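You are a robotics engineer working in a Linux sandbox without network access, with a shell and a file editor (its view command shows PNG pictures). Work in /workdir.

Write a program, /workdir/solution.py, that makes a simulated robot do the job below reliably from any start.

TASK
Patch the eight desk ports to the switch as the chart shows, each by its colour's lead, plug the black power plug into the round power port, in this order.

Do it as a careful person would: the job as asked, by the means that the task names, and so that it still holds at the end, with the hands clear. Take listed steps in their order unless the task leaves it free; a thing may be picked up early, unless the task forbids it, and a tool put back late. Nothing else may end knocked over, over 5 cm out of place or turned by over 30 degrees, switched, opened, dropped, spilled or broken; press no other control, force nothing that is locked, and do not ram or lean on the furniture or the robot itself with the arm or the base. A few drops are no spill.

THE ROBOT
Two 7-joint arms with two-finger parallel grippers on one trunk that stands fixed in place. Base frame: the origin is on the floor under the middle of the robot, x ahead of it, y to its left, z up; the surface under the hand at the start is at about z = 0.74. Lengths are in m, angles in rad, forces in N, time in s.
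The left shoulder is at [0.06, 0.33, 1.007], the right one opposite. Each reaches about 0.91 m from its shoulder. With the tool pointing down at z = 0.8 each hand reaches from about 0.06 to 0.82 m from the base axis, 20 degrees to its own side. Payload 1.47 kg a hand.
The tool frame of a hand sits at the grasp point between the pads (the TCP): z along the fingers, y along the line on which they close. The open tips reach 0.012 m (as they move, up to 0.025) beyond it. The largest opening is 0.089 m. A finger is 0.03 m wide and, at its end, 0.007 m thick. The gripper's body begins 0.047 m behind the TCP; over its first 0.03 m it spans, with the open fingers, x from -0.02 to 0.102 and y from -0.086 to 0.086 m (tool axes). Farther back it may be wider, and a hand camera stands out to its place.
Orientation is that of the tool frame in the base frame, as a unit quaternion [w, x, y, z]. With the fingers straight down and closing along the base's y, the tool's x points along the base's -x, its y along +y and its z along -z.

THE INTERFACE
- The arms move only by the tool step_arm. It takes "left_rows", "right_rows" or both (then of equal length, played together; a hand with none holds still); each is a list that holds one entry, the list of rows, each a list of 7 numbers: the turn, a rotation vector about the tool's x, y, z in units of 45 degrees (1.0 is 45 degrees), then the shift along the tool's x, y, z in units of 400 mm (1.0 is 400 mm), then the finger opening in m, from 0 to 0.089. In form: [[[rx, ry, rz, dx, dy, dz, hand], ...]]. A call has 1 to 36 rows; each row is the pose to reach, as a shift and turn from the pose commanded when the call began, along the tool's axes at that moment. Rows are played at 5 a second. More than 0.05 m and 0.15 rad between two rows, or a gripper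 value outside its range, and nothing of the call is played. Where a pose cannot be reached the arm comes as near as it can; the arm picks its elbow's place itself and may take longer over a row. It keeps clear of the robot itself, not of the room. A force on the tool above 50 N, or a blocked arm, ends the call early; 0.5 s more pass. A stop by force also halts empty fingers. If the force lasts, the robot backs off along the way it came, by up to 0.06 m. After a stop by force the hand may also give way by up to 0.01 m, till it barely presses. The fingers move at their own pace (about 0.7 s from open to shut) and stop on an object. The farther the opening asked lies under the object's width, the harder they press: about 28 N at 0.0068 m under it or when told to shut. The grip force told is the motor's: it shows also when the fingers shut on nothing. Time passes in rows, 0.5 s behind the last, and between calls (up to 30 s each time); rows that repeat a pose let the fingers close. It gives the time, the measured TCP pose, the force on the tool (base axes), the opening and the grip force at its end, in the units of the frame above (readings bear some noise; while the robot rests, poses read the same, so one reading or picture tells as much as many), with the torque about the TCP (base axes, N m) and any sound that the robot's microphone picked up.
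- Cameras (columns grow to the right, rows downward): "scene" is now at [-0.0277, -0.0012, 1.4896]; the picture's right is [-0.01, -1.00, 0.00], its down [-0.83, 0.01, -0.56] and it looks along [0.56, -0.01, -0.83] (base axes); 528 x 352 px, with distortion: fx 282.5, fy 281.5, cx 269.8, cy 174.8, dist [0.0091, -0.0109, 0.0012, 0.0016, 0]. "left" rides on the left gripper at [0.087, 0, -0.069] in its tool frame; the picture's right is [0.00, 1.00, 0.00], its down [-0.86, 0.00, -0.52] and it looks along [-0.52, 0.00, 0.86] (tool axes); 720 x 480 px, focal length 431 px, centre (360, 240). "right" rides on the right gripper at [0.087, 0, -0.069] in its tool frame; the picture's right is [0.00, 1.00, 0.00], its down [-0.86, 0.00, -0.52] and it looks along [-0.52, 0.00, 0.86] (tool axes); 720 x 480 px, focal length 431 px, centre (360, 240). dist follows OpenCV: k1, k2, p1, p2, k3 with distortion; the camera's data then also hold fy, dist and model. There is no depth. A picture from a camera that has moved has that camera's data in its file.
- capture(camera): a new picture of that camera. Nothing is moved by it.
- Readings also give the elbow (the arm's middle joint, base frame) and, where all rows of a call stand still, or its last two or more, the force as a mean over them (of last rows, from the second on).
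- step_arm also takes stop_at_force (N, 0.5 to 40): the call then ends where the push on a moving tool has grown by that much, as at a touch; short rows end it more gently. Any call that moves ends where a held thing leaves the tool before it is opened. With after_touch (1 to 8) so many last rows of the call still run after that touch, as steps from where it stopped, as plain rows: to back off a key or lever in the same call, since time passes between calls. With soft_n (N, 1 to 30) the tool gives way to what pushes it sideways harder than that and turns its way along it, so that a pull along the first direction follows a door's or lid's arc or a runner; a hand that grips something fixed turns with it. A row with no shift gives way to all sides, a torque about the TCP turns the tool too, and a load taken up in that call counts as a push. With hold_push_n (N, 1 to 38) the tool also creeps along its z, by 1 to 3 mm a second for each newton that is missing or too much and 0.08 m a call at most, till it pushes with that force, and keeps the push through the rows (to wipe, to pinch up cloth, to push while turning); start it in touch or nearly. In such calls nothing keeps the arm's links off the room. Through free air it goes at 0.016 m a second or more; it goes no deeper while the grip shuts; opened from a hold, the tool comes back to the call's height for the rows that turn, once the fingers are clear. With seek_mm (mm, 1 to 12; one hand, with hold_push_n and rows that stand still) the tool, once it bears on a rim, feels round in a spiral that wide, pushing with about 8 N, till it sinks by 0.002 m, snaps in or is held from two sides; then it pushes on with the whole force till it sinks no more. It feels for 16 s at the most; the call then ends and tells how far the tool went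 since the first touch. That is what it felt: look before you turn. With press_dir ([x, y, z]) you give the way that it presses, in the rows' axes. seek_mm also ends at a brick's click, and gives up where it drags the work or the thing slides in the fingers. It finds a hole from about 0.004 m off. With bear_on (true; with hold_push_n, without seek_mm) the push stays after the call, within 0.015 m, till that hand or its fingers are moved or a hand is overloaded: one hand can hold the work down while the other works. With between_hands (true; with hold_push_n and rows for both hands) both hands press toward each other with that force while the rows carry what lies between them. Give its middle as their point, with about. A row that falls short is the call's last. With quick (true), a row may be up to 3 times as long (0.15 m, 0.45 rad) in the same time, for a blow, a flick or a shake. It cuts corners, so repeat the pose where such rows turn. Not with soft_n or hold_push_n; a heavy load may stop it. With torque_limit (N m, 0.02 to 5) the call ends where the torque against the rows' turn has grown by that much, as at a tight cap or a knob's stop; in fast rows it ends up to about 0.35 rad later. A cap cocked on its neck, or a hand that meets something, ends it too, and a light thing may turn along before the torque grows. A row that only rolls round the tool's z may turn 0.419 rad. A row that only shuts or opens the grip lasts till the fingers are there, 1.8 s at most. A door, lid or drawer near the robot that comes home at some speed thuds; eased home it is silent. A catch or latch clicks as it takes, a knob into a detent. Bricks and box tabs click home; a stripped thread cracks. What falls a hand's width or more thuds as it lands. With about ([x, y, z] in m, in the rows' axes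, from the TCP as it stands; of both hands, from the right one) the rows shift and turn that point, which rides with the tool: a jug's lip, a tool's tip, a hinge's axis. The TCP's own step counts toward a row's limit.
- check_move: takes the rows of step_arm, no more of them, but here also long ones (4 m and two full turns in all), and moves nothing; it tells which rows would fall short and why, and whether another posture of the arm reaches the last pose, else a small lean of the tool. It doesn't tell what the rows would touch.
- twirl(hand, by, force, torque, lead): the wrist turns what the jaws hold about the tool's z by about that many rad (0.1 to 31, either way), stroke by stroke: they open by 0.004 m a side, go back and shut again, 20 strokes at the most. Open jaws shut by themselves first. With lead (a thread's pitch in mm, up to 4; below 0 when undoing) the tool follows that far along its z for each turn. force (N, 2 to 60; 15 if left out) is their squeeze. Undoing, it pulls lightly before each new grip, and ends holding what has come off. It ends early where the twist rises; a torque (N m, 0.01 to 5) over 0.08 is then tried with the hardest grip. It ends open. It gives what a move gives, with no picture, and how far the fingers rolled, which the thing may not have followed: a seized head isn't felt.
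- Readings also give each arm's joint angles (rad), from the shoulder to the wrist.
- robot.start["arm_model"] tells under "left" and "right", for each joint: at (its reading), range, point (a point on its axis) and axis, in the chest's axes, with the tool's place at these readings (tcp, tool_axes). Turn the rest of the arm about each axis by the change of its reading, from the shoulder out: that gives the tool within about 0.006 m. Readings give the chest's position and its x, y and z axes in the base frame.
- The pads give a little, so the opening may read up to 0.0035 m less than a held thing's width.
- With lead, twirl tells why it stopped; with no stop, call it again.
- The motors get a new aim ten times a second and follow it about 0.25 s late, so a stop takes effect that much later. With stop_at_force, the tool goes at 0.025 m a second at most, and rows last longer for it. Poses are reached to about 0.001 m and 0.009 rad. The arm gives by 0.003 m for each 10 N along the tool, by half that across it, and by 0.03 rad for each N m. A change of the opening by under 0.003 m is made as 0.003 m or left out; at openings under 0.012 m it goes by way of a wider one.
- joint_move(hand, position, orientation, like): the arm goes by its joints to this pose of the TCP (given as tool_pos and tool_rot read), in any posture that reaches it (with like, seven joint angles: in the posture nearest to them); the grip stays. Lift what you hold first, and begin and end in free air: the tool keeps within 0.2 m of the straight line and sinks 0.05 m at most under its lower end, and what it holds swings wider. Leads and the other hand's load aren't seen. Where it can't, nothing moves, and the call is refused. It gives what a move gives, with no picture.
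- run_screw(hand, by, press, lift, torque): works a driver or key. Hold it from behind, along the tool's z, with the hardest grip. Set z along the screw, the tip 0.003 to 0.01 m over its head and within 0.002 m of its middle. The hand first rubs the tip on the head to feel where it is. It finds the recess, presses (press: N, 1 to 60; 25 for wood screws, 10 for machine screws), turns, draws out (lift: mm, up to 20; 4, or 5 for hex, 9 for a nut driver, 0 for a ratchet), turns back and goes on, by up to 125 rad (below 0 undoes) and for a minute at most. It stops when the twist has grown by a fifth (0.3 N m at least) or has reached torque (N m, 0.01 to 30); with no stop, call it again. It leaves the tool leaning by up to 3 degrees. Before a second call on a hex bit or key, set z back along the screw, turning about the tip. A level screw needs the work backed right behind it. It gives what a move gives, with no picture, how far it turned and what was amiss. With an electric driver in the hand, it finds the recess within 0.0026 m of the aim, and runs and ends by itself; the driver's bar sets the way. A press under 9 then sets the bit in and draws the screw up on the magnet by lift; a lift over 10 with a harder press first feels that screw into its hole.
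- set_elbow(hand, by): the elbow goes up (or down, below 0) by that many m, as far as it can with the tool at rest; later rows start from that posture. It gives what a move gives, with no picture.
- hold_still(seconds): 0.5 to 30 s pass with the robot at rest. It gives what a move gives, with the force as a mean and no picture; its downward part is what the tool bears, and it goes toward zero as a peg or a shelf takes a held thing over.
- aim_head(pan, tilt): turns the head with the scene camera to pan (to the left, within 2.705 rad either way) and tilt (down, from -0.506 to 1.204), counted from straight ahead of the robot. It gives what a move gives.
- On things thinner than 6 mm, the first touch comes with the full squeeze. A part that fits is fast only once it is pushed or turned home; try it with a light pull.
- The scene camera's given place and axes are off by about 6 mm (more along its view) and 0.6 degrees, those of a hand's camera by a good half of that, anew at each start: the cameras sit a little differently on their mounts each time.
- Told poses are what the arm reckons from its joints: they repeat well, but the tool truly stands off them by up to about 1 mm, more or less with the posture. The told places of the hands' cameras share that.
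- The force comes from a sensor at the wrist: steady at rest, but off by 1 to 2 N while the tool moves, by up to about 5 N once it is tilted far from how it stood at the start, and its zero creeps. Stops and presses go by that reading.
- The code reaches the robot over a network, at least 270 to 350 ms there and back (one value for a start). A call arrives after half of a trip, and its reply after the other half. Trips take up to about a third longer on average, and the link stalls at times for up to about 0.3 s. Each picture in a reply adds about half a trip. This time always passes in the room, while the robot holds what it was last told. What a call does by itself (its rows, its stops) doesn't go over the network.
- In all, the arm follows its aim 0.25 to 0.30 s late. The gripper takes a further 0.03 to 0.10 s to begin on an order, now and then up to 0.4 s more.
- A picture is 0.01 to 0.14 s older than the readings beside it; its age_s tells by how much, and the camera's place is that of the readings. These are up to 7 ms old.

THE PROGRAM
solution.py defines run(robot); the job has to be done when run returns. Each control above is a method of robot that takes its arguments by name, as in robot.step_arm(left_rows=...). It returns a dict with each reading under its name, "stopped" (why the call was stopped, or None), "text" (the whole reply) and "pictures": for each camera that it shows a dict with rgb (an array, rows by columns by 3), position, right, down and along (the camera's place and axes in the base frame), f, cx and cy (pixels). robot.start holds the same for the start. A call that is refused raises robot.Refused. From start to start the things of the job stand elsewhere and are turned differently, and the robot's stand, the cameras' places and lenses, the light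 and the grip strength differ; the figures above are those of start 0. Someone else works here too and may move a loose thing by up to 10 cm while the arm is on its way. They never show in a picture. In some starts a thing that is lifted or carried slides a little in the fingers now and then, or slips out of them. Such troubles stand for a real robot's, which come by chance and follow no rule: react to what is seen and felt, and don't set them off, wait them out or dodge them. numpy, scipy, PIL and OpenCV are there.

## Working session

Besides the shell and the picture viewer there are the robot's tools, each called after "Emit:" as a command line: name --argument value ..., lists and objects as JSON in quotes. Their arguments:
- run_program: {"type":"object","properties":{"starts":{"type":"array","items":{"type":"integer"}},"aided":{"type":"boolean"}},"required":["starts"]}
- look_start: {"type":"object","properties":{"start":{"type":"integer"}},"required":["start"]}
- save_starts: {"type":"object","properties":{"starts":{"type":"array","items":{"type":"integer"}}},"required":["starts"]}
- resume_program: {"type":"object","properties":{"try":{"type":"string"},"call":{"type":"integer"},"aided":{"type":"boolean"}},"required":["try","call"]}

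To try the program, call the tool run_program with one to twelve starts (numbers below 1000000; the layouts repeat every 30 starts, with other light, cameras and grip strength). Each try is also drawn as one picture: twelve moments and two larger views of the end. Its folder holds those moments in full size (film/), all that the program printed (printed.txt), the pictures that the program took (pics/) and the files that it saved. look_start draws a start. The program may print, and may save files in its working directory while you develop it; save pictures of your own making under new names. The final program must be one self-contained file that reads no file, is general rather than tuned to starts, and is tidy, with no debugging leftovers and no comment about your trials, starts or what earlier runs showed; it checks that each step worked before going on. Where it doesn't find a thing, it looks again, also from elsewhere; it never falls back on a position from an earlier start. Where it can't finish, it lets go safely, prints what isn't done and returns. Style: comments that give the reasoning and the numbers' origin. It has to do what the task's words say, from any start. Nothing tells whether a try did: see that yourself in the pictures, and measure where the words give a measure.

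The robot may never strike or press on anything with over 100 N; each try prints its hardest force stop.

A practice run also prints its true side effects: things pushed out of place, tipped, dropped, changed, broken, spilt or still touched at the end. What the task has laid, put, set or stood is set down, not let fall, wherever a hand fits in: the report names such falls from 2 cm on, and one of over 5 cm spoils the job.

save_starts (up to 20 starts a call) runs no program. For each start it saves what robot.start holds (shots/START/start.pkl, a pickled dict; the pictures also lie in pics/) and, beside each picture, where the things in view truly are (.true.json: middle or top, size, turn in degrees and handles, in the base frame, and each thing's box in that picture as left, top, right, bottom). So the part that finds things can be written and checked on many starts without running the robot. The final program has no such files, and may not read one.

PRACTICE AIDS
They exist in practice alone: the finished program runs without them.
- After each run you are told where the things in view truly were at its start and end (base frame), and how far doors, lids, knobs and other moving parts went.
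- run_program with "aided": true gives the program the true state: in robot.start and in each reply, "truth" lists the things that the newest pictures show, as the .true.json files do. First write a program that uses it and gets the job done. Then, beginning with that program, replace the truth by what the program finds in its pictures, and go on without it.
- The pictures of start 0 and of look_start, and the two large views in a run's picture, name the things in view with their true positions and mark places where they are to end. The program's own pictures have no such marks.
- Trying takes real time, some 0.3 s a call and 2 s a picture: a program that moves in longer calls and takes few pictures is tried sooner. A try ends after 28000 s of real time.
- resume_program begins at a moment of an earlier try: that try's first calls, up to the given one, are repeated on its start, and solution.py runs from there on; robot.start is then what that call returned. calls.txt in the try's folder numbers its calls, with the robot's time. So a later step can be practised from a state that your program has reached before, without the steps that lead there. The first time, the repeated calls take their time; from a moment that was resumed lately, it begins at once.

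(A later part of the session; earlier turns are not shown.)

```bash
cd /workdir && ls && wc -l src/*.py dev/*.py && cat src/a_head.py src/b_view.py
```

```text
build.sh
dev
mont.py
pics
runs
shots
show.py
solution.py
src
start0
sum.sh
tr.sh
v
   62 src/a_head.py
   53 src/b_view.py
   69 src/c_rack.py
   51 src/d_calib.py
   37 src/e_colour.py
  188 src/f_plan.py
  178 src/g_arm.py
  379 src/h_job.py
   56 dev/base.py
   36 dev/c1.py
   30 dev/dbg.py
   29 dev/e1.py
   24 dev/e2.py
   27 dev/e3.py
   13 dev/e4.py
    4 dev/ed.py
    9 dev/fake.py
   23 dev/geo.py
   40 dev/lib.py
   13 dev/t1.py
   10 dev/t10.py
   11 dev/t11.py
   50 dev/t2.py
   22 dev/t3.py
    9 dev/t4.py
   24 dev/t5.py
   19 dev/t6.py
    9 dev/t7.py
   29 dev/t8.py
   15 dev/t9.py
  107 dev/x1.py
 1626 total
import itertools
from dataclasses import dataclass, replace

import cv2
import numpy as np
from scipy import ndimage
from scipy.optimize import least_squares, linear_sum_assignment
from scipy.spatial.transform import Rotation

TABLE = 0.74
UP = np.array([0.0, 0.0, 1.0])

PITCH = 0.030
PORT_Y = (3.5 - np.arange(8)) * PITCH
SWITCH_Z, PANEL_X, PANEL_Z, POWER_Y = 0.032, 0.105, 0.085, -0.145
RACK_LEFT, RACK_RIGHT = 0.140, -0.170
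SWITCH_TOP, PANEL_TOP, PANEL_DEPTH = 0.055, 0.120, 0.045


def rot(axis, angle):
    return Rotation.from_euler(axis, angle).as_matrix()


def unit(angle):
    return np.stack([np.cos(angle), np.sin(angle), np.zeros_like(angle)], -1)


def wrap(angle):
    return (angle + np.pi) % (2 * np.pi) - np.pi


def grid(xs, ys, zs):
    return np.array(list(itertools.product(np.atleast_1d(xs), np.atleast_1d(ys), np.atleast_1d(zs))))


class Frame:
    def __init__(self, origin, axes):
        self.origin, self.axes = np.array(origin, float), np.array(axes, float)

    @classmethod
    def level(cls, x, y, z, yaw):
        return cls([x, y, z], rot("z", yaw))

    @property
    def yaw(self):
        return np.arctan2(self.axes[1, 0], self.axes[0, 0])

    def out(self, points):
        return np.asarray(points) @ self.axes.T + self.origin

    def into(self, points):
        return (np.asarray(points) - self.origin) @ self.axes

    def __mul__(self, other):
        return Frame(self.out(other.origin), self.axes @ other.axes)

    def inverse(self):
        return Frame(-self.origin @ self.axes, self.axes.T)


def nudge(six):
    return Frame(six[:3], Rotation.from_rotvec(six[3:]).as_matrix())


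class View:
    def __init__(self, picture, error=np.zeros(6), opening=None):
        self.rgb = picture["rgb"].astype(np.float32)
        axes = np.array([picture["right"], picture["down"], picture["along"]]).T
        self.told = Frame(picture["position"], Rotation.from_matrix(axes).as_matrix())
        self.pose = self.told * nudge(error)
        self.focal = np.array([picture["f"], picture.get("fy", picture["f"])])
        self.centre = np.array([picture["cx"], picture["cy"]]) - 0.5
        self.dist = picture.get("dist")
        self.log = np.log(self.rgb.mean(axis=2) + 8)
        self.free = np.ones(self.log.shape, np.float32)
        if opening is not None:
            self.mask_fingers(opening)

    def mask_fingers(self, opening):
        for side in (-1, 1):
            inner = opening / 2 - 0.003
            corners = grid([-0.018, 0.018], side * np.array([inner, inner + 0.013]), [-0.04, tip_reach(opening) + 0.003])
            knuckle = grid([-0.018, 0.018], side * (inner + 0.035), -0.035)
            points = MOUNT.into(np.vstack([corners, knuckle]))
            hull = cv2.convexHull((points[:, :2] / points[:, 2:] * self.focal + self.centre).astype(np.int32))
            cv2.fillConvexPoly(self.free, hull, 0)
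        self.free = cv2.erode(self.free, np.ones((15, 15), np.uint8))

    def project(self, points, pose=None):
        p = (pose or self.pose).into(points)
        xy = p[..., :2] / np.maximum(p[..., 2:], 1e-3)
        if self.dist is not None:
            r2 = np.minimum((xy ** 2).sum(-1, keepdims=True), 2.0)
            xy = xy * (1 + self.dist[0] * r2 + self.dist[1] * r2 ** 2)
        return xy * self.focal + self.centre

    def on_level(self, pixels, z):
        xy = (np.asarray(pixels, float) - self.centre) / self.focal
        rays = np.concatenate([xy, np.ones_like(xy[..., :1])], -1) @ self.pose.axes.T
        return self.pose.origin + rays * ((z - self.pose.origin[2]) / rays[..., 2:])


def sample(image, pixels):
    flat = np.clip(pixels.reshape(-1, 2), -10, 1e4).astype(np.float32)
    count = len(flat)
    flat = np.vstack([flat, np.zeros((-count % 1024, 2), np.float32)]).reshape(-1, 1024, 2)
    values = cv2.remap(image, flat, None, cv2.INTER_LINEAR, borderMode=cv2.BORDER_CONSTANT)
    return values.reshape(-1, *image.shape[2:])[:count].reshape(*pixels.shape[:-1], *image.shape[2:])


def tip_reach(opening):
    return 0.025 - 0.013 * (opening / 0.089) ** 2


MOUNT = Frame([0.0866, 0.0, -0.0686], np.array([[0, 1, 0], [-0.85592, 0, -0.51711], [-0.51711, 0, 0.85592]]).T)
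```

```bash
cd /workdir && cat src/f_plan.py src/g_arm.py
```

```text
FRONT_EDGE = -0.20
SOLIDS = np.array([[[0.0, RACK_RIGHT, 0], [PANEL_X, RACK_LEFT, SWITCH_TOP]],
                   [[PANEL_X, RACK_RIGHT, 0], [PANEL_X + PANEL_DEPTH, RACK_LEFT, PANEL_TOP]],
                   [[PANEL_X + PANEL_DEPTH, -0.04, 0], [0.45, 0.015, 0.04]],
                   [[0.30, -0.41, 0], [0.45, -0.31, 0.04]]])
CHART_STEPS = np.array([[[max(0.0, on_chart(0, z)[0, 0]) - 0.005, -0.215, 0], [0.2, 0.215, z + 0.09]] for z in (0.02, 0.11, 0.19, 0.27)])


@dataclass(frozen=True)
class Shape:
    width: float
    height: float
    nose_width: float
    rear: float = -0.013
    front: float = 0.010
    tip: float = 0.023
    boot: float = -0.023


PATCH_PLUG = Shape(0.014, 0.012, 0.012)
POWER_PLUG = Shape(0.012, 0.012, 0.0055, tip=0.0195, boot=-0.021)


def shape_of(colour):
    return POWER_PLUG if colour == "black" else PATCH_PLUG


@dataclass
class Sighting:
    place: Frame
    score: float


class Plan:
    CELL = 0.001
    CORNER = np.array([-0.24, -0.66])
    SIZE = (540, 1280)

    def __init__(self, view, rack, solids, floor=0.0):
        self.floor, self.level = floor, floor + 0.006
        self.eye = rack.into(view.pose.origin)
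        cells = np.array([[0, 0], [0, 100], [100, 0], [100, 100]], float)
        rays = view.pose.into(rack.out(self.points(cells, self.level)))
        lens = np.array([[view.focal[0], 0, view.centre[0]], [0, view.focal[1], view.centre[1]], [0, 0, 1]])
        homography = lens @ np.array([(rays[2] - rays[0]) / 100, (rays[1] - rays[0]) / 100, rays[0]]).T

        def flatten(image):
            return cv2.warpPerspective(image, homography, self.SIZE[::-1], flags=cv2.INTER_LINEAR | cv2.WARP_INVERSE_MAP)

        rows, cols = np.indices(self.SIZE)
        depth = homography[2, 0] * cols + homography[2, 1] * rows + homography[2, 2]
        seen = ((flatten(view.free) > 0.99) & (depth > 0) & (depth < 0.55)).astype(np.uint8)
        seen[:round((FRONT_EDGE - self.CORNER[0]) / self.CELL)] = 0
        self.table = seen.copy()
        if floor:
            top = np.zeros_like(seen)
            self.fill(top, self.outline(SOLIDS[0, 0] + floor * UP, SOLIDS[0, 1]), 1)
            seen &= top
        for low, high in solids:
            for image in [self.table, seen] if high[2] > floor else [self.table]:
                self.fill(image, self.outline(low - 0.003, high + 0.003), 0)
        self.seen = seen > 0
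        rgb = flatten(cv2.GaussianBlur(view.rgb, (0, 0), 0.7))
        plain = rgb[::4, ::4][self.table[::4, ::4] > 0] if self.table[::4, ::4].any() else view.rgb.reshape(-1, 3)
        self.grey = np.median(plain, axis=0)
        self.rgb = rgb / self.grey
        self.labels = tint_labels(self.rgb)
        value = self.rgb.mean(2)
        bare = (self.seen & (cv2.dilate(self.labels, np.ones((9, 9), np.uint8)) == 0)).astype(np.float32)
        ground = np.where(bare, value, cv2.blur(value * bare, (61, 61)) / np.maximum(cv2.blur(bare, (61, 61)), 1e-3))
        contrast = value / np.maximum(cv2.medianBlur(np.clip(ground * 100, 0, 255).astype(np.uint8), 51) / 100, 0.05)
        neutral = (self.labels == 0) & (np.ptp(self.rgb, axis=2) < 0.2)
        self.contrast = contrast  # DEBUG
        self.labels[neutral & (contrast > 1.27)] = LABEL["white"]
        self.labels[neutral & (contrast < 0.6)] = LABEL["black"]
        self.labels[~self.seen] = 0

    def points(self, cells, z):
        xy = np.asarray(cells)[..., ::-1] * self.CELL + self.CORNER
        return np.concatenate([xy, np.full_like(xy[..., :1], z)], -1)

    def cells(self, points):
        drop = np.maximum(self.eye[2] - points[..., 2:], 0.02)
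        xy = self.eye[:2] + (points[..., :2] - self.eye[:2]) * (self.eye[2] - self.level) / drop
        return ((xy - self.CORNER) / self.CELL)[..., ::-1]

    def outline(self, low, high, place=None):
        corners = grid(*np.array([low, high]).T)
        return self.cells(corners if place is None else place.out(corners))

    @staticmethod
    def fill(image, cells, value):
        cv2.fillConvexPoly(image, cv2.convexHull(np.round(cells * 16).astype(np.int32)), value, shift=4)

    def plug_parts(self, shape, place, corner, size):
        def draw(x0, x1, width, z0, z1):
            mask = np.zeros((size, size), np.uint8)
            thin = np.array([self.CELL, self.CELL, 0]) / 2
            self.fill(mask, self.outline([x0, -width / 2, z0] + thin, [x1, width / 2, z1] - thin, place) - corner, 1)
            return mask

        axis = shape.height / 2
        body = draw(shape.rear, shape.front, shape.width, 0, shape.height)
        boot = draw(shape.boot, shape.rear, shape.width * 0.4, axis - 0.001, axis + 0.001) & ~body
        cable = draw(shape.boot - 0.01, shape.boot, shape.width * 0.2, axis - 0.001, axis) & ~body
        nose = draw(shape.front, shape.tip, shape.nose_width, axis - shape.nose_width / 3, axis + shape.nose_width / 3) & ~body
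        return body, boot, cable, nose

    def template(self, colour, place, corner, size):
        body, boot, cable, nose = self.plug_parts(shape_of(colour), place, corner, size)
        wide = np.ones((7, 7), np.uint8)
        beside = cv2.dilate(body | boot, wide) & ~(body | boot | nose | cv2.dilate(cable, wide))
        ahead = nose if colour in TINTS else cv2.dilate(nose, wide) & ~(nose | body | beside)
        parts = ((body, 0.65), (boot, 0.2), (cable, 0.15), (beside, -0.7), (ahead, -0.4))
        return sum(mask * np.float32(weight / max(mask.sum(), 1)) for mask, weight in parts)

    def things(self, colour):
        things = (self.labels > 0) & ((self.labels != LABEL["black"]) | (colour == "black"))
        return cv2.morphologyEx(things.astype(np.uint8), cv2.MORPH_OPEN, np.ones((2, 2), np.uint8))

    def share(self, image, place, xs, ys, z):
        points = grid(np.arange(*xs, self.CELL), np.arange(*ys, self.CELL), z)
        return sample(image.astype(np.float32), self.cells(place.out(points))).mean()

    def finger_room(self, colour, place):
        shape, things = shape_of(colour), self.things(colour)
        others = things & (self.labels != LABEL[colour]) & (self.labels != LABEL["white"] if colour == "black" else 1)
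        if self.share(others, place, (shape.boot, shape.front - 0.002), (-0.003, 0.003), 0.009) > 0.06:
            return None
        itself = np.zeros(self.SIZE, np.uint8)
        self.fill(itself, self.outline([shape.rear - 0.002, -shape.width / 2 - 0.002, 0], [shape.tip, shape.width / 2 + 0.002, 0.013], place), 1)
        things &= ~itself
        thick = cv2.morphologyEx(things, cv2.MORPH_OPEN, np.ones((9, 9), np.uint8))
        sides = [(-0.021, -0.008), (0.008, 0.021)]
        if max(self.share(thick, place, (-0.023, 0.009), ys, 0.008) for ys in sides) > 0.06:
            return None
        return 0.0052 if max(self.share(things, place, (-0.024, 0.010), ys, 0.002) for ys in sides) > 0.02 else 0.0025

    def strands(self, colour):
        own = (self.labels == LABEL[colour]).astype(np.float32)
        soft = cv2.GaussianBlur(own, (0, 0), 1.5)
        along_x, along_y = np.gradient(soft)
        twice = [cv2.GaussianBlur(part, (0, 0), 5) for part in (along_x ** 2 - along_y ** 2, 2 * along_x * along_y, along_x ** 2 + along_y ** 2)]
        middle = (soft > 0.5) & (soft > cv2.dilate(soft, np.ones((3, 3))) - 0.05) & (np.hypot(*twice[:2]) > 0.8 * twice[2])
        blocked = self.things(colour) | ~self.seen
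        places = []
        for row, col in np.argwhere(middle)[::4]:
            place = Frame.level(*self.points([col, row], self.level), np.arctan2(twice[1][row, col], twice[0][row, col]) / 2 + np.pi / 2)
            place.origin = self.eye + (place.origin - self.eye) * (self.eye[2] - self.floor - 0.002) / (self.eye[2] - self.level)
            if self.share(own, place, (-0.012, 0.012), (-0.001, 0.001), 0) > 0.75:
                crowd = max(self.share(blocked, place, (-0.017, 0.017), ys, 0) for ys in [(-0.019, -0.005), (0.005, 0.019)])
                place.origin[2] = self.floor
                places.append((place, crowd))
        return places

    def plugs(self, colour):
        own = self.labels == LABEL[colour]
        thick = cv2.morphologyEx(own.astype(np.uint8), cv2.MORPH_OPEN, cv2.getStructuringElement(cv2.MORPH_ELLIPSE, (8, 8)))
        half, play = 42, 14
        padded = cv2.GaussianBlur(np.pad(own.astype(np.float32), half + play), (0, 0), 0.7)
        found = []
        for _ in range(8):
            weight = cv2.blur(thick.astype(np.float32), (15, 15))
            row, col = np.unravel_index(weight.argmax(), weight.shape)
            if weight[row, col] < 0.25:
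                break
            window = padded[row:row + 2 * (half + play) + 1, col:col + 2 * (half + play) + 1]
            middle = self.points([col, row], self.floor)

            def best(headings):
                fits = []
                for heading in headings:
                    model = self.template(colour, Frame.level(*middle, heading), [col - half, row - half], 2 * half + 1)
                    _, score, _, at = cv2.minMaxLoc(cv2.matchTemplate(window, model, cv2.TM_CCORR))
                    fits.append((score, heading, np.array(at) - play))
                return max(fits, key=lambda fit: fit[0])

            score, heading, shift = best(best(np.arange(0, 2 * np.pi, 0.17))[1] + np.arange(-0.12, 0.13, 0.02))
            place = Frame.level(*self.points(np.array([col, row]) + shift, self.floor), heading)
            cv2.circle(thick, (int(col), int(row)), 7, 0, -1)
            if score > 0.55:
                self.fill(thick, self.outline([-0.02, -0.008, 0], [0.024, 0.008, 0.012], place), 0)
                found.append(Sighting(place, score))
        found.sort(key=lambda plug: -plug.score)
        return [plug for k, plug in enumerate(found)
                if all(np.linalg.norm(plug.place.origin - other.place.origin) > 0.012 for other in found[:k])][:2]


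DOWN = np.diag([-1.0, 1.0, -1.0])
OPEN = 0.089
TRAVEL_Z = TABLE + 0.18
REST_JOINTS = [-0.75, -0.6, 0.0, 2.3, 0.0, 1.4, -2.7]


def stance(point, yaw=0.0, pitch=0.0, roll=0.0):
    return np.array([*point, yaw, pitch, roll], float)


def tool_frame(pose):
    return Frame(pose[:3], rot("z", pose[3]) @ rot("y", -pose[4]) @ rot("x", pose[5]) @ DOWN)


def pose_of(frame, near_yaw):
    yaw, lean, roll = Rotation.from_matrix(frame.axes @ DOWN).as_euler("ZYX")
    return stance(frame.origin, near_yaw + wrap(yaw - near_yaw), -lean, roll)


def shifted(pose, by):
    return pose + np.r_[by, 0, 0, 0]


def at_height(pose, z):
    return shifted(pose, (z - pose[2]) * UP)


def hand_points(opening):
    xs = [-0.015, 0.0, 0.015]
    reach = [(0.02, 0.008), (0.0, 0.014), (-0.02, 0.028), (-0.035, 0.045)]
    fingers = [grid(xs, np.outer([-1, 1], opening / 2 + np.array([0.002, out])).ravel(), z) for z, out in reach]
    body = grid([-0.02, 0.02], np.linspace(-0.078, 0.078, 9), [-0.047, -0.075])
    camera = grid(np.linspace(0.03, 0.11, 5), [-0.025, 0.025], [-0.047, -0.075])
    wrist = grid([-0.05, 0.0, 0.05], [-0.06, 0.0, 0.06], [-0.11, -0.18, -0.25])
    return np.vstack([*fingers, body, camera, wrist])


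class Arm:
    def __init__(self, robot, name):
        self.robot, self.name = robot, name
        self.side = 1 if name == "left" else -1
        self.shoulder = np.array([0.06, 0.33 * self.side, 1.007])
        self.reading = robot.start
        self.aim = pose_of(self.frame, 0.0)
        self.opening = min(OPEN, self.width)
        self.error = np.zeros(6)
        self.rack = None
        self.solids = np.vstack([SOLIDS, CHART_STEPS + [0.18, 0.235, 0]])
        self.parked = False
        self.heard = ""

    @property
    def frame(self):
        w, x, y, z = self.reading[self.name + "_tool_rot"]
        return Frame(self.reading[self.name + "_tool_pos"], Rotation.from_quat([x, y, z, w]).as_matrix())

    @property
    def pose(self):
        return pose_of(self.frame, self.aim[3])

    @property
    def width(self):
        return self.reading[self.name + "_gripper_width"]

    @property
    def force(self):
        return np.array(self.reading[self.name + "_contact_force"])

    def azimuth(self, point):
        return np.arctan2(*(point[:2] - self.shoulder[:2])[::-1])

    def bearing(self, pose):
        arm = tool_frame(pose).into(self.shoulder) + [0, 0, 0.247]
        stretch = np.hypot(arm[2], np.hypot(arm[0], arm[1]) - 0.076)
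        rough = pose[3] - self.azimuth(pose)
        return stretch, self.side * (rough + wrap(np.arctan2(arm[1], arm[0]) - rough))

    def reaches(self, pose):
        stretch, turn = self.bearing(pose)
        swing = np.arccos(np.clip((0.351 ** 2 + stretch ** 2 - 0.298 ** 2) / (2 * 0.351 * stretch), -1, 1))
        return 0.15 < stretch < 0.635 and 0.1 - 0.6 * min(swing, 0.8) < turn < 6.05

    def at(self, point, yaw=0.0, pitch=0.0, roll=0.0):
        return stance(self.rack.out(point), self.rack.yaw + yaw, pitch, roll)

    def clears(self, pose, opening):
        hand = self.rack.into(tool_frame(pose).out(hand_points(opening)))
        points = np.vstack([hand + rise * UP for rise in (0, 0.012, 0.03)])[:, None]
        return not ((points > self.solids[:, 0] - 0.004) & (points < self.solids[:, 1] + 0.004)).all(2).any()

    def can_follow(self, *ways):
        poses = self.path(ways, 0.5, 1.0)
        answer = self.robot.check_move(**{self.name + "_rows": [self.rows(poses, self.opening)]})
        note("   check", answer["text"][:200])  # DEBUG
        return "would fall short" not in answer["text"]

    def rows(self, poses, opening):
        base = tool_frame(self.aim).inverse()
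        moves = [base * tool_frame(p) for p in poses]
        return [[*(Rotation.from_matrix(m.axes).as_rotvec() / (np.pi / 4)).tolist(), *(m.origin / 0.4).tolist(), float(opening)]
                for m in moves]

    def play(self, poses, opening=None, **options):
        self.opening = self.opening if opening is None else opening
        self.parked = False
        for first in range(0, len(poses), 36):
            part = poses[first:first + 36]
            self.reading = self.robot.step_arm(**{self.name + "_rows": [self.rows(part, self.opening)]}, **options)
            self.aim = part[-1]
            self.heard += str(self.reading.get("heard") or "")
            trace(self)  # DEBUG
            miss = self.pose - self.aim
            short = np.linalg.norm(miss[:3]) > 0.006 + np.linalg.norm(self.force) / 1500 or np.abs(miss[3:]).max() > 0.07
            if self.reading["stopped"] or short:
                self.aim = self.pose
                return False
        return True

    def path(self, ways, step, turn=0.13):
        poses, here = [], self.aim
        for way in ways:
            if way is not ways[-1] and np.abs(way - here).max() < 1e-4:
                continue
            count = max(1, int(np.ceil(max(np.linalg.norm(way[:3] - here[:3]) / step, np.abs(way[3:] - here[3:]).sum() / turn))))
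            poses += [here + (way - here) * k / count for k in range(1, count + 1)]
            here = way
        return poses

    def move(self, *ways, step=0.04, opening=None, **options):
        return self.play(self.path(ways, step), opening, **options)

    def settle(self, pose):
        miss = self.pose - pose
        if np.abs(miss[:3]).max() > 0.0006 or np.abs(miss[3:]).max() > 0.012:
            self.aim = self.pose
            self.move(pose)

    def jaws(self, opening):
        self.play([self.aim], opening)

    def ways_to(self, pose):
        top = max(TRAVEL_Z, min(self.aim[2], pose[2]))
        return [at_height(self.aim, max(top, self.aim[2])), at_height(pose, max(top, pose[2])), pose]

    def travel(self, pose, opening=OPEN):
        self.aim = self.pose
        if self.move(*self.ways_to(pose), opening=opening):
            return True
        self.park()
        return self.move(*self.ways_to(pose), opening=opening)

    def park(self):
        if self.parked:
            return
        rest = stance([0.27, 0.56 * self.side, 1.05], 1.2 * self.side)
        x, y, z, w = Rotation.from_matrix(tool_frame(rest).axes).as_quat()
        self.aim = self.pose
        nearer = max(0.0, np.linalg.norm(self.aim[:2] - self.shoulder[:2]) - 0.55) * unit(self.azimuth(self.aim))
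        clear = at_height(self.aim, max(self.aim[2], 0.9))
        for ways in ([clear, at_height(shifted(clear, -nearer), 1.0)], [(clear + rest) / 2], [rest]):
            self.move(*ways)
            try:
                self.reading = self.robot.joint_move(hand=self.name, position=rest[:3].tolist(), orientation=[w, x, y, z], like=REST_JOINTS)
            except self.robot.Refused:
                note("   !refused")  # DEBUG
                continue
            self.aim = rest
            break
        self.parked = True
        trace(self)  # DEBUG

    def look(self):
        reply = self.robot.capture(camera=self.name)
        view = View(reply["pictures"][self.name], self.error, self.width)
        record(self, reply, view)  # DEBUG
        return view
```

```bash
cd /workdir && cat src/h_job.py
```

```text
TIP = 0.0245
GRIP_BACK = 0.011
CARRY_Z = 0.09


@dataclass
class Grip:
    arm: Arm
    pose: np.ndarray
    place: Frame
    opening: float
    cost: float = 0.0
    direct: bool = False
    on_cable: bool = False

    def seating(self, shape, port, depth):
        ahead, _, above = self.place.into(self.arm.rack.into(self.pose[:3]))
        return self.arm.at(port + [depth - shape.tip + ahead, 0, above - shape.height / 2], pitch=self.pose[4])


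def grip_pose(arm, point, yaw, pitch, roll, tips, opening):
    pose = arm.at(point, yaw, pitch, roll)
    pose[2] += tips + 0.012 * abs(pitch) + (opening / 2 + 0.004) * abs(roll)
    pose[:3] -= TIP * tool_frame(pose).axes[:, 2]
    return pose


def grips_at(arm, place, back, tips, opening):
    point = place.out([-back, 0, 0])
    for flip, turns in itertools.product((0, 1), (0, 1, -1)):
        yaw = place.yaw + np.pi * (flip + 2 * turns)
        outward = unit(arm.azimuth(arm.rack.out(point)) - arm.rack.yaw - yaw)[:2]
        for pitch, roll in [(0, 0), (0.08, 0), (0.15, 0), 0.1 * outward, 0.2 * outward, 0.3 * outward]:
            pose = grip_pose(arm, point, yaw, pitch, roll, tips, opening)
            if arm.reaches(pose) and arm.reaches(shifted(pose, 0.09 * UP)) and arm.clears(pose, opening):
                awkward = 3 * np.hypot(pitch, roll) + 0.15 * max(0, arm.bearing(pose)[1] - 2.5)
                yield pose, awkward, not roll and not flip and abs(pose[3]) < 2.4


def can_seat(grip, shape, port):
    return all(grip.arm.reaches(grip.seating(shape, port + [0, 0, rise], depth)) for rise, depth in [(0, 0.02), (0.035, -0.012)])


class Job:
    def __init__(self, robot):
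        self.robot = robot
        self.arms = [Arm(robot, "left"), Arm(robot, "right")]
        self.active = self.arms[0]
        self.ports = {"black": [POWER_PORT]}
        self.seated = set()
        self.where = {}
        self.avoid = []

    def use(self, arm):
        for other in self.arms:
            if other is not arm:
                other.park()
        self.active = arm
        return arm

    def measure_rack(self, arm, rack):
        views = []
        for (x, y, z), yaw, pitch in [((-0.13, 0.03, 0.20), 0, 0.45), ((-0.07, 0.05, 0.12), 0, 0.6),
                                      ((-0.05, 0.06, 0.11), 0.7, 0.2), ((-0.04, 0.10, 0.11), 1.3, 0.0)]:
            pose = stance(rack.out([x, arm.side * y, z]), arm.side * yaw, pitch)
            if arm.reaches(pose):
                (arm.move if views else self.use(arm).travel)(pose)
                views.append(arm.look())
                if len(views) == 1:
                    score, rack = fine_rack(views[0], rack)
                    note("fine", score)  # DEBUG
        arm.rack, arm.error = calibrate(views, rack)
        note("calib", arm.rack.origin, arm.rack.yaw, arm.error)  # DEBUG
        for view in views:
            view.pose = view.told * nudge(arm.error)
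        return views

    def read_chart(self, arm):
        for place in ([-0.10, 0.22, 0.24], [-0.06, 0.17, 0.28], [-0.14, 0.27, 0.27]):
            pose = arm.at(place, 0, 0.85)
            pose[3] = max(0, arm.azimuth(pose) + 0.1)
            self.use(arm).travel(pose)
            view = arm.look()
            score, chart = find_chart(view, arm.rack)
            names, doubt = read_swatches([(view, chart)], CHART_SQUARES, grid(0, [-0.004, 0, 0.004], [-0.003, 0.003]))
            note("chart", score, arm.rack.into(chart.origin), names, doubt)  # DEBUG
            if score > 0.8 and doubt < 0.3:
                for hand in self.arms:
                    hand.solids = np.vstack([SOLIDS, CHART_STEPS + arm.rack.into(chart.origin)])
                return names

    def survey(self):
        rack = rough_rack(View(self.robot.start["pictures"]["scene"]))[1]
        for arm in self.arms:
            arm.park()
        sights = []
        for arm in self.arms[::-1]:
            sights += [(view, arm.rack) for view in self.measure_rack(arm, rack)]
            rack = arm.rack
            if arm.side > 0:
                chart = self.read_chart(arm)
            for y in (0.42, 0.26):
                self.overview(np.array([0.0, arm.side * y]), arm)
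        desks, doubt = read_swatches(sights, PANEL_PORTS, grid(0, [-0.0095, 0, 0.0095], [-0.0095, 0.0095]))
        note(desks, doubt)  # DEBUG
        for colour in COLOURS:
            self.ports[colour] = [SWITCH_PORTS[chart.index(colour)], PANEL_PORTS[desks.index(colour)]]

    def plan_from(self, arm, floor=0.0, view=None):
        return Plan(view or arm.look(), arm.rack, arm.solids, floor)

    def mark_seated(self, colour, end):
        self.seated.add((colour, end))
        for arm in self.arms:
            arm.solids = np.vstack([arm.solids, [self.ports[colour][end] + [[-0.031, -0.007, -0.006], [0, 0.007, 0.006]]]])

    def overview(self, spot, arm=None):
        options = []
        for hand in [arm] if arm else self.arms:
            pose = hand.at([*spot, 0.22])
            pose[3] = hand.side * max(0, hand.side * hand.azimuth(pose) + 0.2)
            pose = shifted(pose, -0.05 * unit(pose[3]))
            away = np.linalg.norm(pose[:2] - hand.shoulder[:2])
            short = away - np.clip(away, 0.24, 0.64)
            options.append((abs(short) + 0.03 * (hand is not self.active), hand, shifted(pose, -short * unit(hand.azimuth(pose)))))
        _, arm, pose = min(options, key=lambda option: option[0])
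        self.use(arm).travel(pose)
        view = arm.look()
        plan = self.plan_from(arm, view=view)
        for colour in LABEL:
            if not any((colour, end) in self.seated for end in (0, 1)):
                plugs = [plug.place.origin[:2] for plug in plan.plugs(colour) if plug.score > 0.7]
                if plugs:
                    self.where[colour] = np.mean(plugs, axis=0)
        return plan, view

    def side_of(self, colour):
        return 1 if self.where.get(colour, self.ports[colour][0])[1] > -0.015 else -1

    def search(self, colour):
        side = self.side_of(colour)
        spots = [self.where[colour]] if colour in self.where else []
        spots += [np.array([x, s * y]) for s in (side, -side) for x, y in [(-0.08, 0.24), (0.1, 0.27), (-0.06, 0.03), (-0.06, 0.45), (0.1, 0.45)]]
        best = (0, None)
        for count, spot in enumerate(spots):
            plan, view = self.overview(spot)
            for level in (plan, self.plan_from(self.active, SWITCH_TOP, view)):
                plugs = [plug for plug in level.plugs(colour) if plug.score > 0.66]
                if plugs:
                    return level, plugs
            strands = len(plan.strands(colour))
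            best = max(best, (strands, plan), key=lambda option: option[0])
            if count >= 3 and best[0] > 8:
                break
        return best[1], []

    def penalty(self, arm, pose):
        return sum(2.0 for hand, failed in self.avoid if hand is arm and np.linalg.norm(failed[:3] - pose[:3]) < 0.015 and abs(failed[3] - pose[3]) < 0.3)

    def plug_grips(self, plan, plugs, colour, port):
        opening = shape_of(colour).width + 0.009
        for rank, plug in enumerate(sorted(plugs, key=lambda plug: abs(plug.place.origin[1]))):
            tips = plan.finger_room(colour, plug.place)
            note("   plug", plug.place.origin.round(4), round(plug.place.yaw, 2), round(plug.score, 2), tips)  # DEBUG
            for arm in self.arms if tips else []:
                for pose, awkward, plain in grips_at(arm, plug.place, GRIP_BACK, tips, opening):
                    direct = plain and can_seat(Grip(arm, pose, plug.place, opening), shape_of(colour), port)
                    cost = awkward + 0.9 * (not direct) + rank + 10 * tips + 0.1 * (arm is not self.active) + self.penalty(arm, pose)
                    yield Grip(arm, pose, plug.place, opening, cost, direct)

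    def cable_grips(self, plan, plugs, colour):
        boots = [plug.place.out([-0.045, 0, 0]) for plug in plugs]
        fixed = [self.ports[colour][end] for end in (0, 1) if (colour, end) in self.seated]
        for place, crowd in plan.strands(colour):
            if plugs:
                far, plug = min((np.linalg.norm(place.origin - boot), k) for k, boot in enumerate(boots))
            else:
                far = 0.3 - min([np.linalg.norm(place.origin - port) for port in fixed], default=0.3)
            for arm in self.arms if crowd < 0.15 else []:
                for pose, awkward, _ in grips_at(arm, place, 0.0, 0.0003, 0.016):
                    cost = 2.5 + 2 * awkward + 15 * far + 15 * crowd + self.penalty(arm, pose)
                    yield Grip(arm, pose, plugs[plug].place if plugs and far < 0.05 else None, 0.016, cost, on_cable=True)

    def moved(self, grip, spot):
        arm = grip.arm
        turn = wrap(spot.yaw - grip.place.yaw)
        point = spot.out(grip.place.into(arm.rack.into(grip.pose[:3])))
        return stance(arm.rack.out(point), grip.pose[3] + turn, *grip.pose[4:])

    def staging(self, plan, grip, colour, port):
        if plan.floor:
            return None
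        others = (plan.things(colour) > 0) & (plan.labels != LABEL[colour]) | ~plan.seen
        room = ndimage.distance_transform_edt(~others).astype(np.float32) * plan.CELL
        x, y, heading = grid(np.arange(-0.09, 0.14, 0.015), np.arange(-0.45, 0.45, 0.015), np.arange(-1.05, 1.06, 0.15)).T
        free = np.min([sample(room, plan.cells(np.c_[x + k * np.cos(heading), y + k * np.sin(heading), 0 * x])) for k in (-0.04, -0.01, 0.02)], axis=0)
        side = self.side_of(colour)
        cost = (np.hypot(x - grip.place.origin[0], y - grip.place.origin[1]) + 0.5 * np.hypot(x + 0.02, y - side * 0.24)
                + 0.05 * np.abs(heading - side * 0.3) + 3 * np.maximum(0, 0.04 - free))
        if (colour, 0) in self.seated:
            free[np.hypot(x + 0.05, y - self.ports[colour][0][1]) > 0.3] = 0
        home, inserting = Frame.level(0, 0, 0, 0), []
        for arm in self.arms:
            inserting += [(arm, pitch) for pitch in (0, 0.08, 0.15)
                          if can_seat(Grip(arm, grip_pose(arm, [-GRIP_BACK, 0, 0], 0, pitch, 0, 0.0025, 0), home, 0), shape_of(colour), port)][:1]
        for k in sorted(np.flatnonzero(free > 0.022), key=cost.__getitem__)[:2500]:
            spot = Frame.level(x[k], y[k], 0, heading[k])
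            pose = self.moved(grip, spot)
            if not (grip.arm.reaches(pose) and grip.arm.clears(pose, 0.03)):
                continue
            for arm, pitch in inserting:
                again = [arm.at(spot.out([ahead, 0, 0.027]), heading[k] - arm.side * 0.1, pitch) for ahead in (-0.025, 0.015)]
                if all(arm.reaches(pose) and arm.clears(pose, 0.05) for pose in again):
                    return spot
        return None

    def take(self, grip, colour, port):
        arm = self.use(grip.arm)
        for _ in range(3):
            hover = shifted(grip.pose, 0.1 * UP)
            if not arm.travel(hover, OPEN if arm.clears(hover, OPEN) else 0.04):
                return None
            plan = self.plan_from(arm, grip.place.origin[2] if grip.place else 0.0)
            plugs = [plug for plug in plan.plugs(colour) if plug.score > 0.66]
            options = self.cable_grips(plan, plugs, colour) if grip.on_cable else self.plug_grips(plan, plugs, colour, port)
            options = [(np.linalg.norm(new.pose[:3] - grip.pose[:3]) + 0.05 * np.abs(new.pose[3:] - grip.pose[3:]).sum(), new)
                       for new in options if new.arm is arm and new.direct == grip.direct]
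            change, new = min(options, key=lambda option: option[0] + 0.002 * option[1].cost, default=(1, None))
            if change > 0.025:
                return None
            grip = replace(new, place=new.place if new.place and grip.place else grip.place)
            if change < 0.012:
                break
        above = shifted(grip.pose, 0.016 * UP)
        if not arm.move(shifted(grip.pose, 0.07 * UP), above, opening=grip.opening):
            return None
        arm.settle(above)
        arm.move(grip.pose, step=0.004, stop_at_force=8)
        if arm.pose[2] > grip.pose[2] + 0.004:
            return None
        arm.jaws(0.0)
        return replace(grip, pose=arm.pose) if arm.width > 0.001 else None

    def carry(self, arm, goal, side):
        here, there = arm.rack.into(arm.aim[:3]), arm.rack.into(goal[:3])
        top = max(TABLE + CARRY_Z + 0.02, goal[2], arm.aim[2] + 0.03)
        ways = [at_height(arm.aim, top), at_height(goal, top), goal]
        edge = RACK_LEFT + 0.07 if side > 0 else RACK_RIGHT - 0.07
        if side * here[1] > side * edge - 0.06 > side * there[1]:
            corner = arm.at([-0.06, side * min(side * edge, side * here[1]), 0])
            corner[3:] = goal[3:] + 0.3 * (arm.aim[3:] - goal[3:])
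            ways.insert(1, at_height(corner, top))
        return arm.move(*ways, step=0.025)

    def put_down(self, arm, pose, opening, side):
        self.carry(arm, shifted(pose, 0.015 * UP), side)
        if arm.width > 0.001:
            arm.move(at_height(arm.aim, pose[2]), step=0.004, stop_at_force=8)
        self.let_go(arm, opening)

    def let_go(self, arm, opening):
        arm.jaws(opening)
        arm.move(shifted(arm.aim, 0.03 * UP), step=0.015)

    def insert(self, grip, colour, port, side):
        arm, shape = grip.arm, shape_of(colour)

        def nose(depth, dy=0.0, dz=0.0):
            return grip.seating(shape, port + [0, dy, dz + 0.0005], depth)

        sweep = side * 0.06 if port[0] == 0 else 0.0
        if not self.carry(arm, nose(-0.012, sweep, 0.035), side):
            return False
        view = arm.look()
        if not arm.move(nose(-0.009, sweep, 0.018), nose(-0.008, 0, 0.018), nose(-0.008), nose(-0.004), step=0.012):
            return False
        arm.settle(nose(-0.004))
        arm.look()  # DEBUG
        for dy, dz in [(0, 0), (0, 0.0025), (0.002, 0), (-0.002, 0), (0, -0.0025)]:
            if dy or dz:
                arm.move(nose(-0.004, dy, dz))
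            arm.heard, rest = "", arm.force
            if not arm.move(nose(0.0055, dy, dz), step=0.004):
                return False
            note("  probe", dy, dz, (arm.force - rest).round(1))  # DEBUG
            if (rest - arm.force)[0] < 7.5:
                if self.press_home(arm, nose(shape.tip - shape.front, dy, dz), rest):
                    return True
                break
            arm.move(nose(-0.004, *arm.rack.into(arm.aim[:3])[1:] - arm.rack.into(nose(0)[:3])[1:]))
        arm.move(nose(-0.012), nose(-0.012, 0, 0.035), step=0.012)
        return False

    def press_home(self, arm, home, rest):
        ahead, aside = arm.rack.axes[:, 0], np.zeros(3)
        for beyond in (0.005, 0.010, 0.015):
            arm.move(shifted(home, beyond * (ahead + 0.15 * UP) + aside), step=0.004)
            if "snap" in arm.heard or arm.width < 0.001:
                break
            load = arm.force - rest
            aside += (load - (load @ ahead) * ahead) / 5000
        arm.move(shifted(arm.aim, (arm.pose[:3] - arm.aim[:3]) * 1.1))
        return "snap" in arm.heard

    def plug_in(self, colour, end):
        port = self.ports[colour][end]
        self.avoid = []
        for _ in range(5):
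            note("==", colour, end, self.active.reading["clock"])  # DEBUG
            plan, plugs = self.search(colour)
            if plan is None:
                return False
            if plugs:
                self.where[colour] = plugs[-1].place.origin[:2]
            side = self.side_of(colour)
            grip = min(self.plug_grips(plan, plugs, colour, port), key=lambda grip: grip.cost, default=None)
            if grip is None or grip.cost > 2.5:
                grip = min([*self.cable_grips(plan, plugs, colour), *filter(None, [grip])], key=lambda grip: grip.cost, default=None)
            if grip is None:
                note("   no grip")  # DEBUG
                self.where.pop(colour, None)
                continue
            note("   grip", grip.arm.name, grip.pose.round(3), "cost %.2f" % grip.cost, "direct" * int(grip.direct), "cable" * int(grip.on_cable))  # DEBUG
            spot = grip.place and self.staging(plan, grip, colour, port)
            if grip.place and not spot and not grip.direct:
                spot = self.staging(self.overview(np.array([-0.03, side * 0.24]))[0], grip, colour, port)
            note("   spot", spot and (spot.origin.round(3), round(spot.yaw, 2)))  # DEBUG
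            held = self.take(grip, colour, port)
            arm = grip.arm
            if held is None:
                note("   not taken")  # DEBUG
                self.avoid.append((arm, grip.pose))
                self.let_go(arm, grip.opening)
                continue
            fits = abs(arm.width + 0.0004 - shape_of(colour).width) < 0.001
            if held.direct and fits and self.insert(held, colour, port, side):
                self.let_go(arm, shape_of(colour).width + 0.005)
                self.mark_seated(colour, end)
                return True
            if arm.width > 0.001:
                if spot:
                    goal = self.moved(held, spot)
                elif held.direct:
                    goal = held.pose
                else:
                    pull = np.array([-0.04, side * 0.29, 0]) - arm.rack.into(held.pose[:3]) * [1, 1, 0]
                    goal = shifted(held.pose, pull * min(1, 0.13 / np.linalg.norm(pull)))
                self.put_down(arm, goal, held.opening, side)
                self.where[colour] = arm.rack.into(goal[:3])[:2]
            else:
                note("   lost")  # DEBUG
                self.where[colour] = arm.rack.into(arm.aim[:3])[:2]
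                self.let_go(arm, held.opening)
        return False

    def work(self):
        self.survey()
        for _ in range(2):
            left = [colour for colour in COLOURS if (colour, 1) not in self.seated]
            while left:
                colour = min(left, key=lambda c: (-self.side_of(c), abs(self.where.get(c, (0, 0))[1])))
                left.remove(colour)
                for end in (0, 1):
                    if (colour, end) not in self.seated and not self.plug_in(colour, end):
                        print("not done", colour, end)
                        break
                self.active.park()
        if not self.plug_in("black", 0):
            print("not done", "power")
        note("== end 0", self.active.reading["clock"])  # DEBUG
        self.overview(np.array([0.0, -0.02]))
        self.active.park()
        print(len(self.seated), "seated")


def run(robot):
    Job(robot).work()
```

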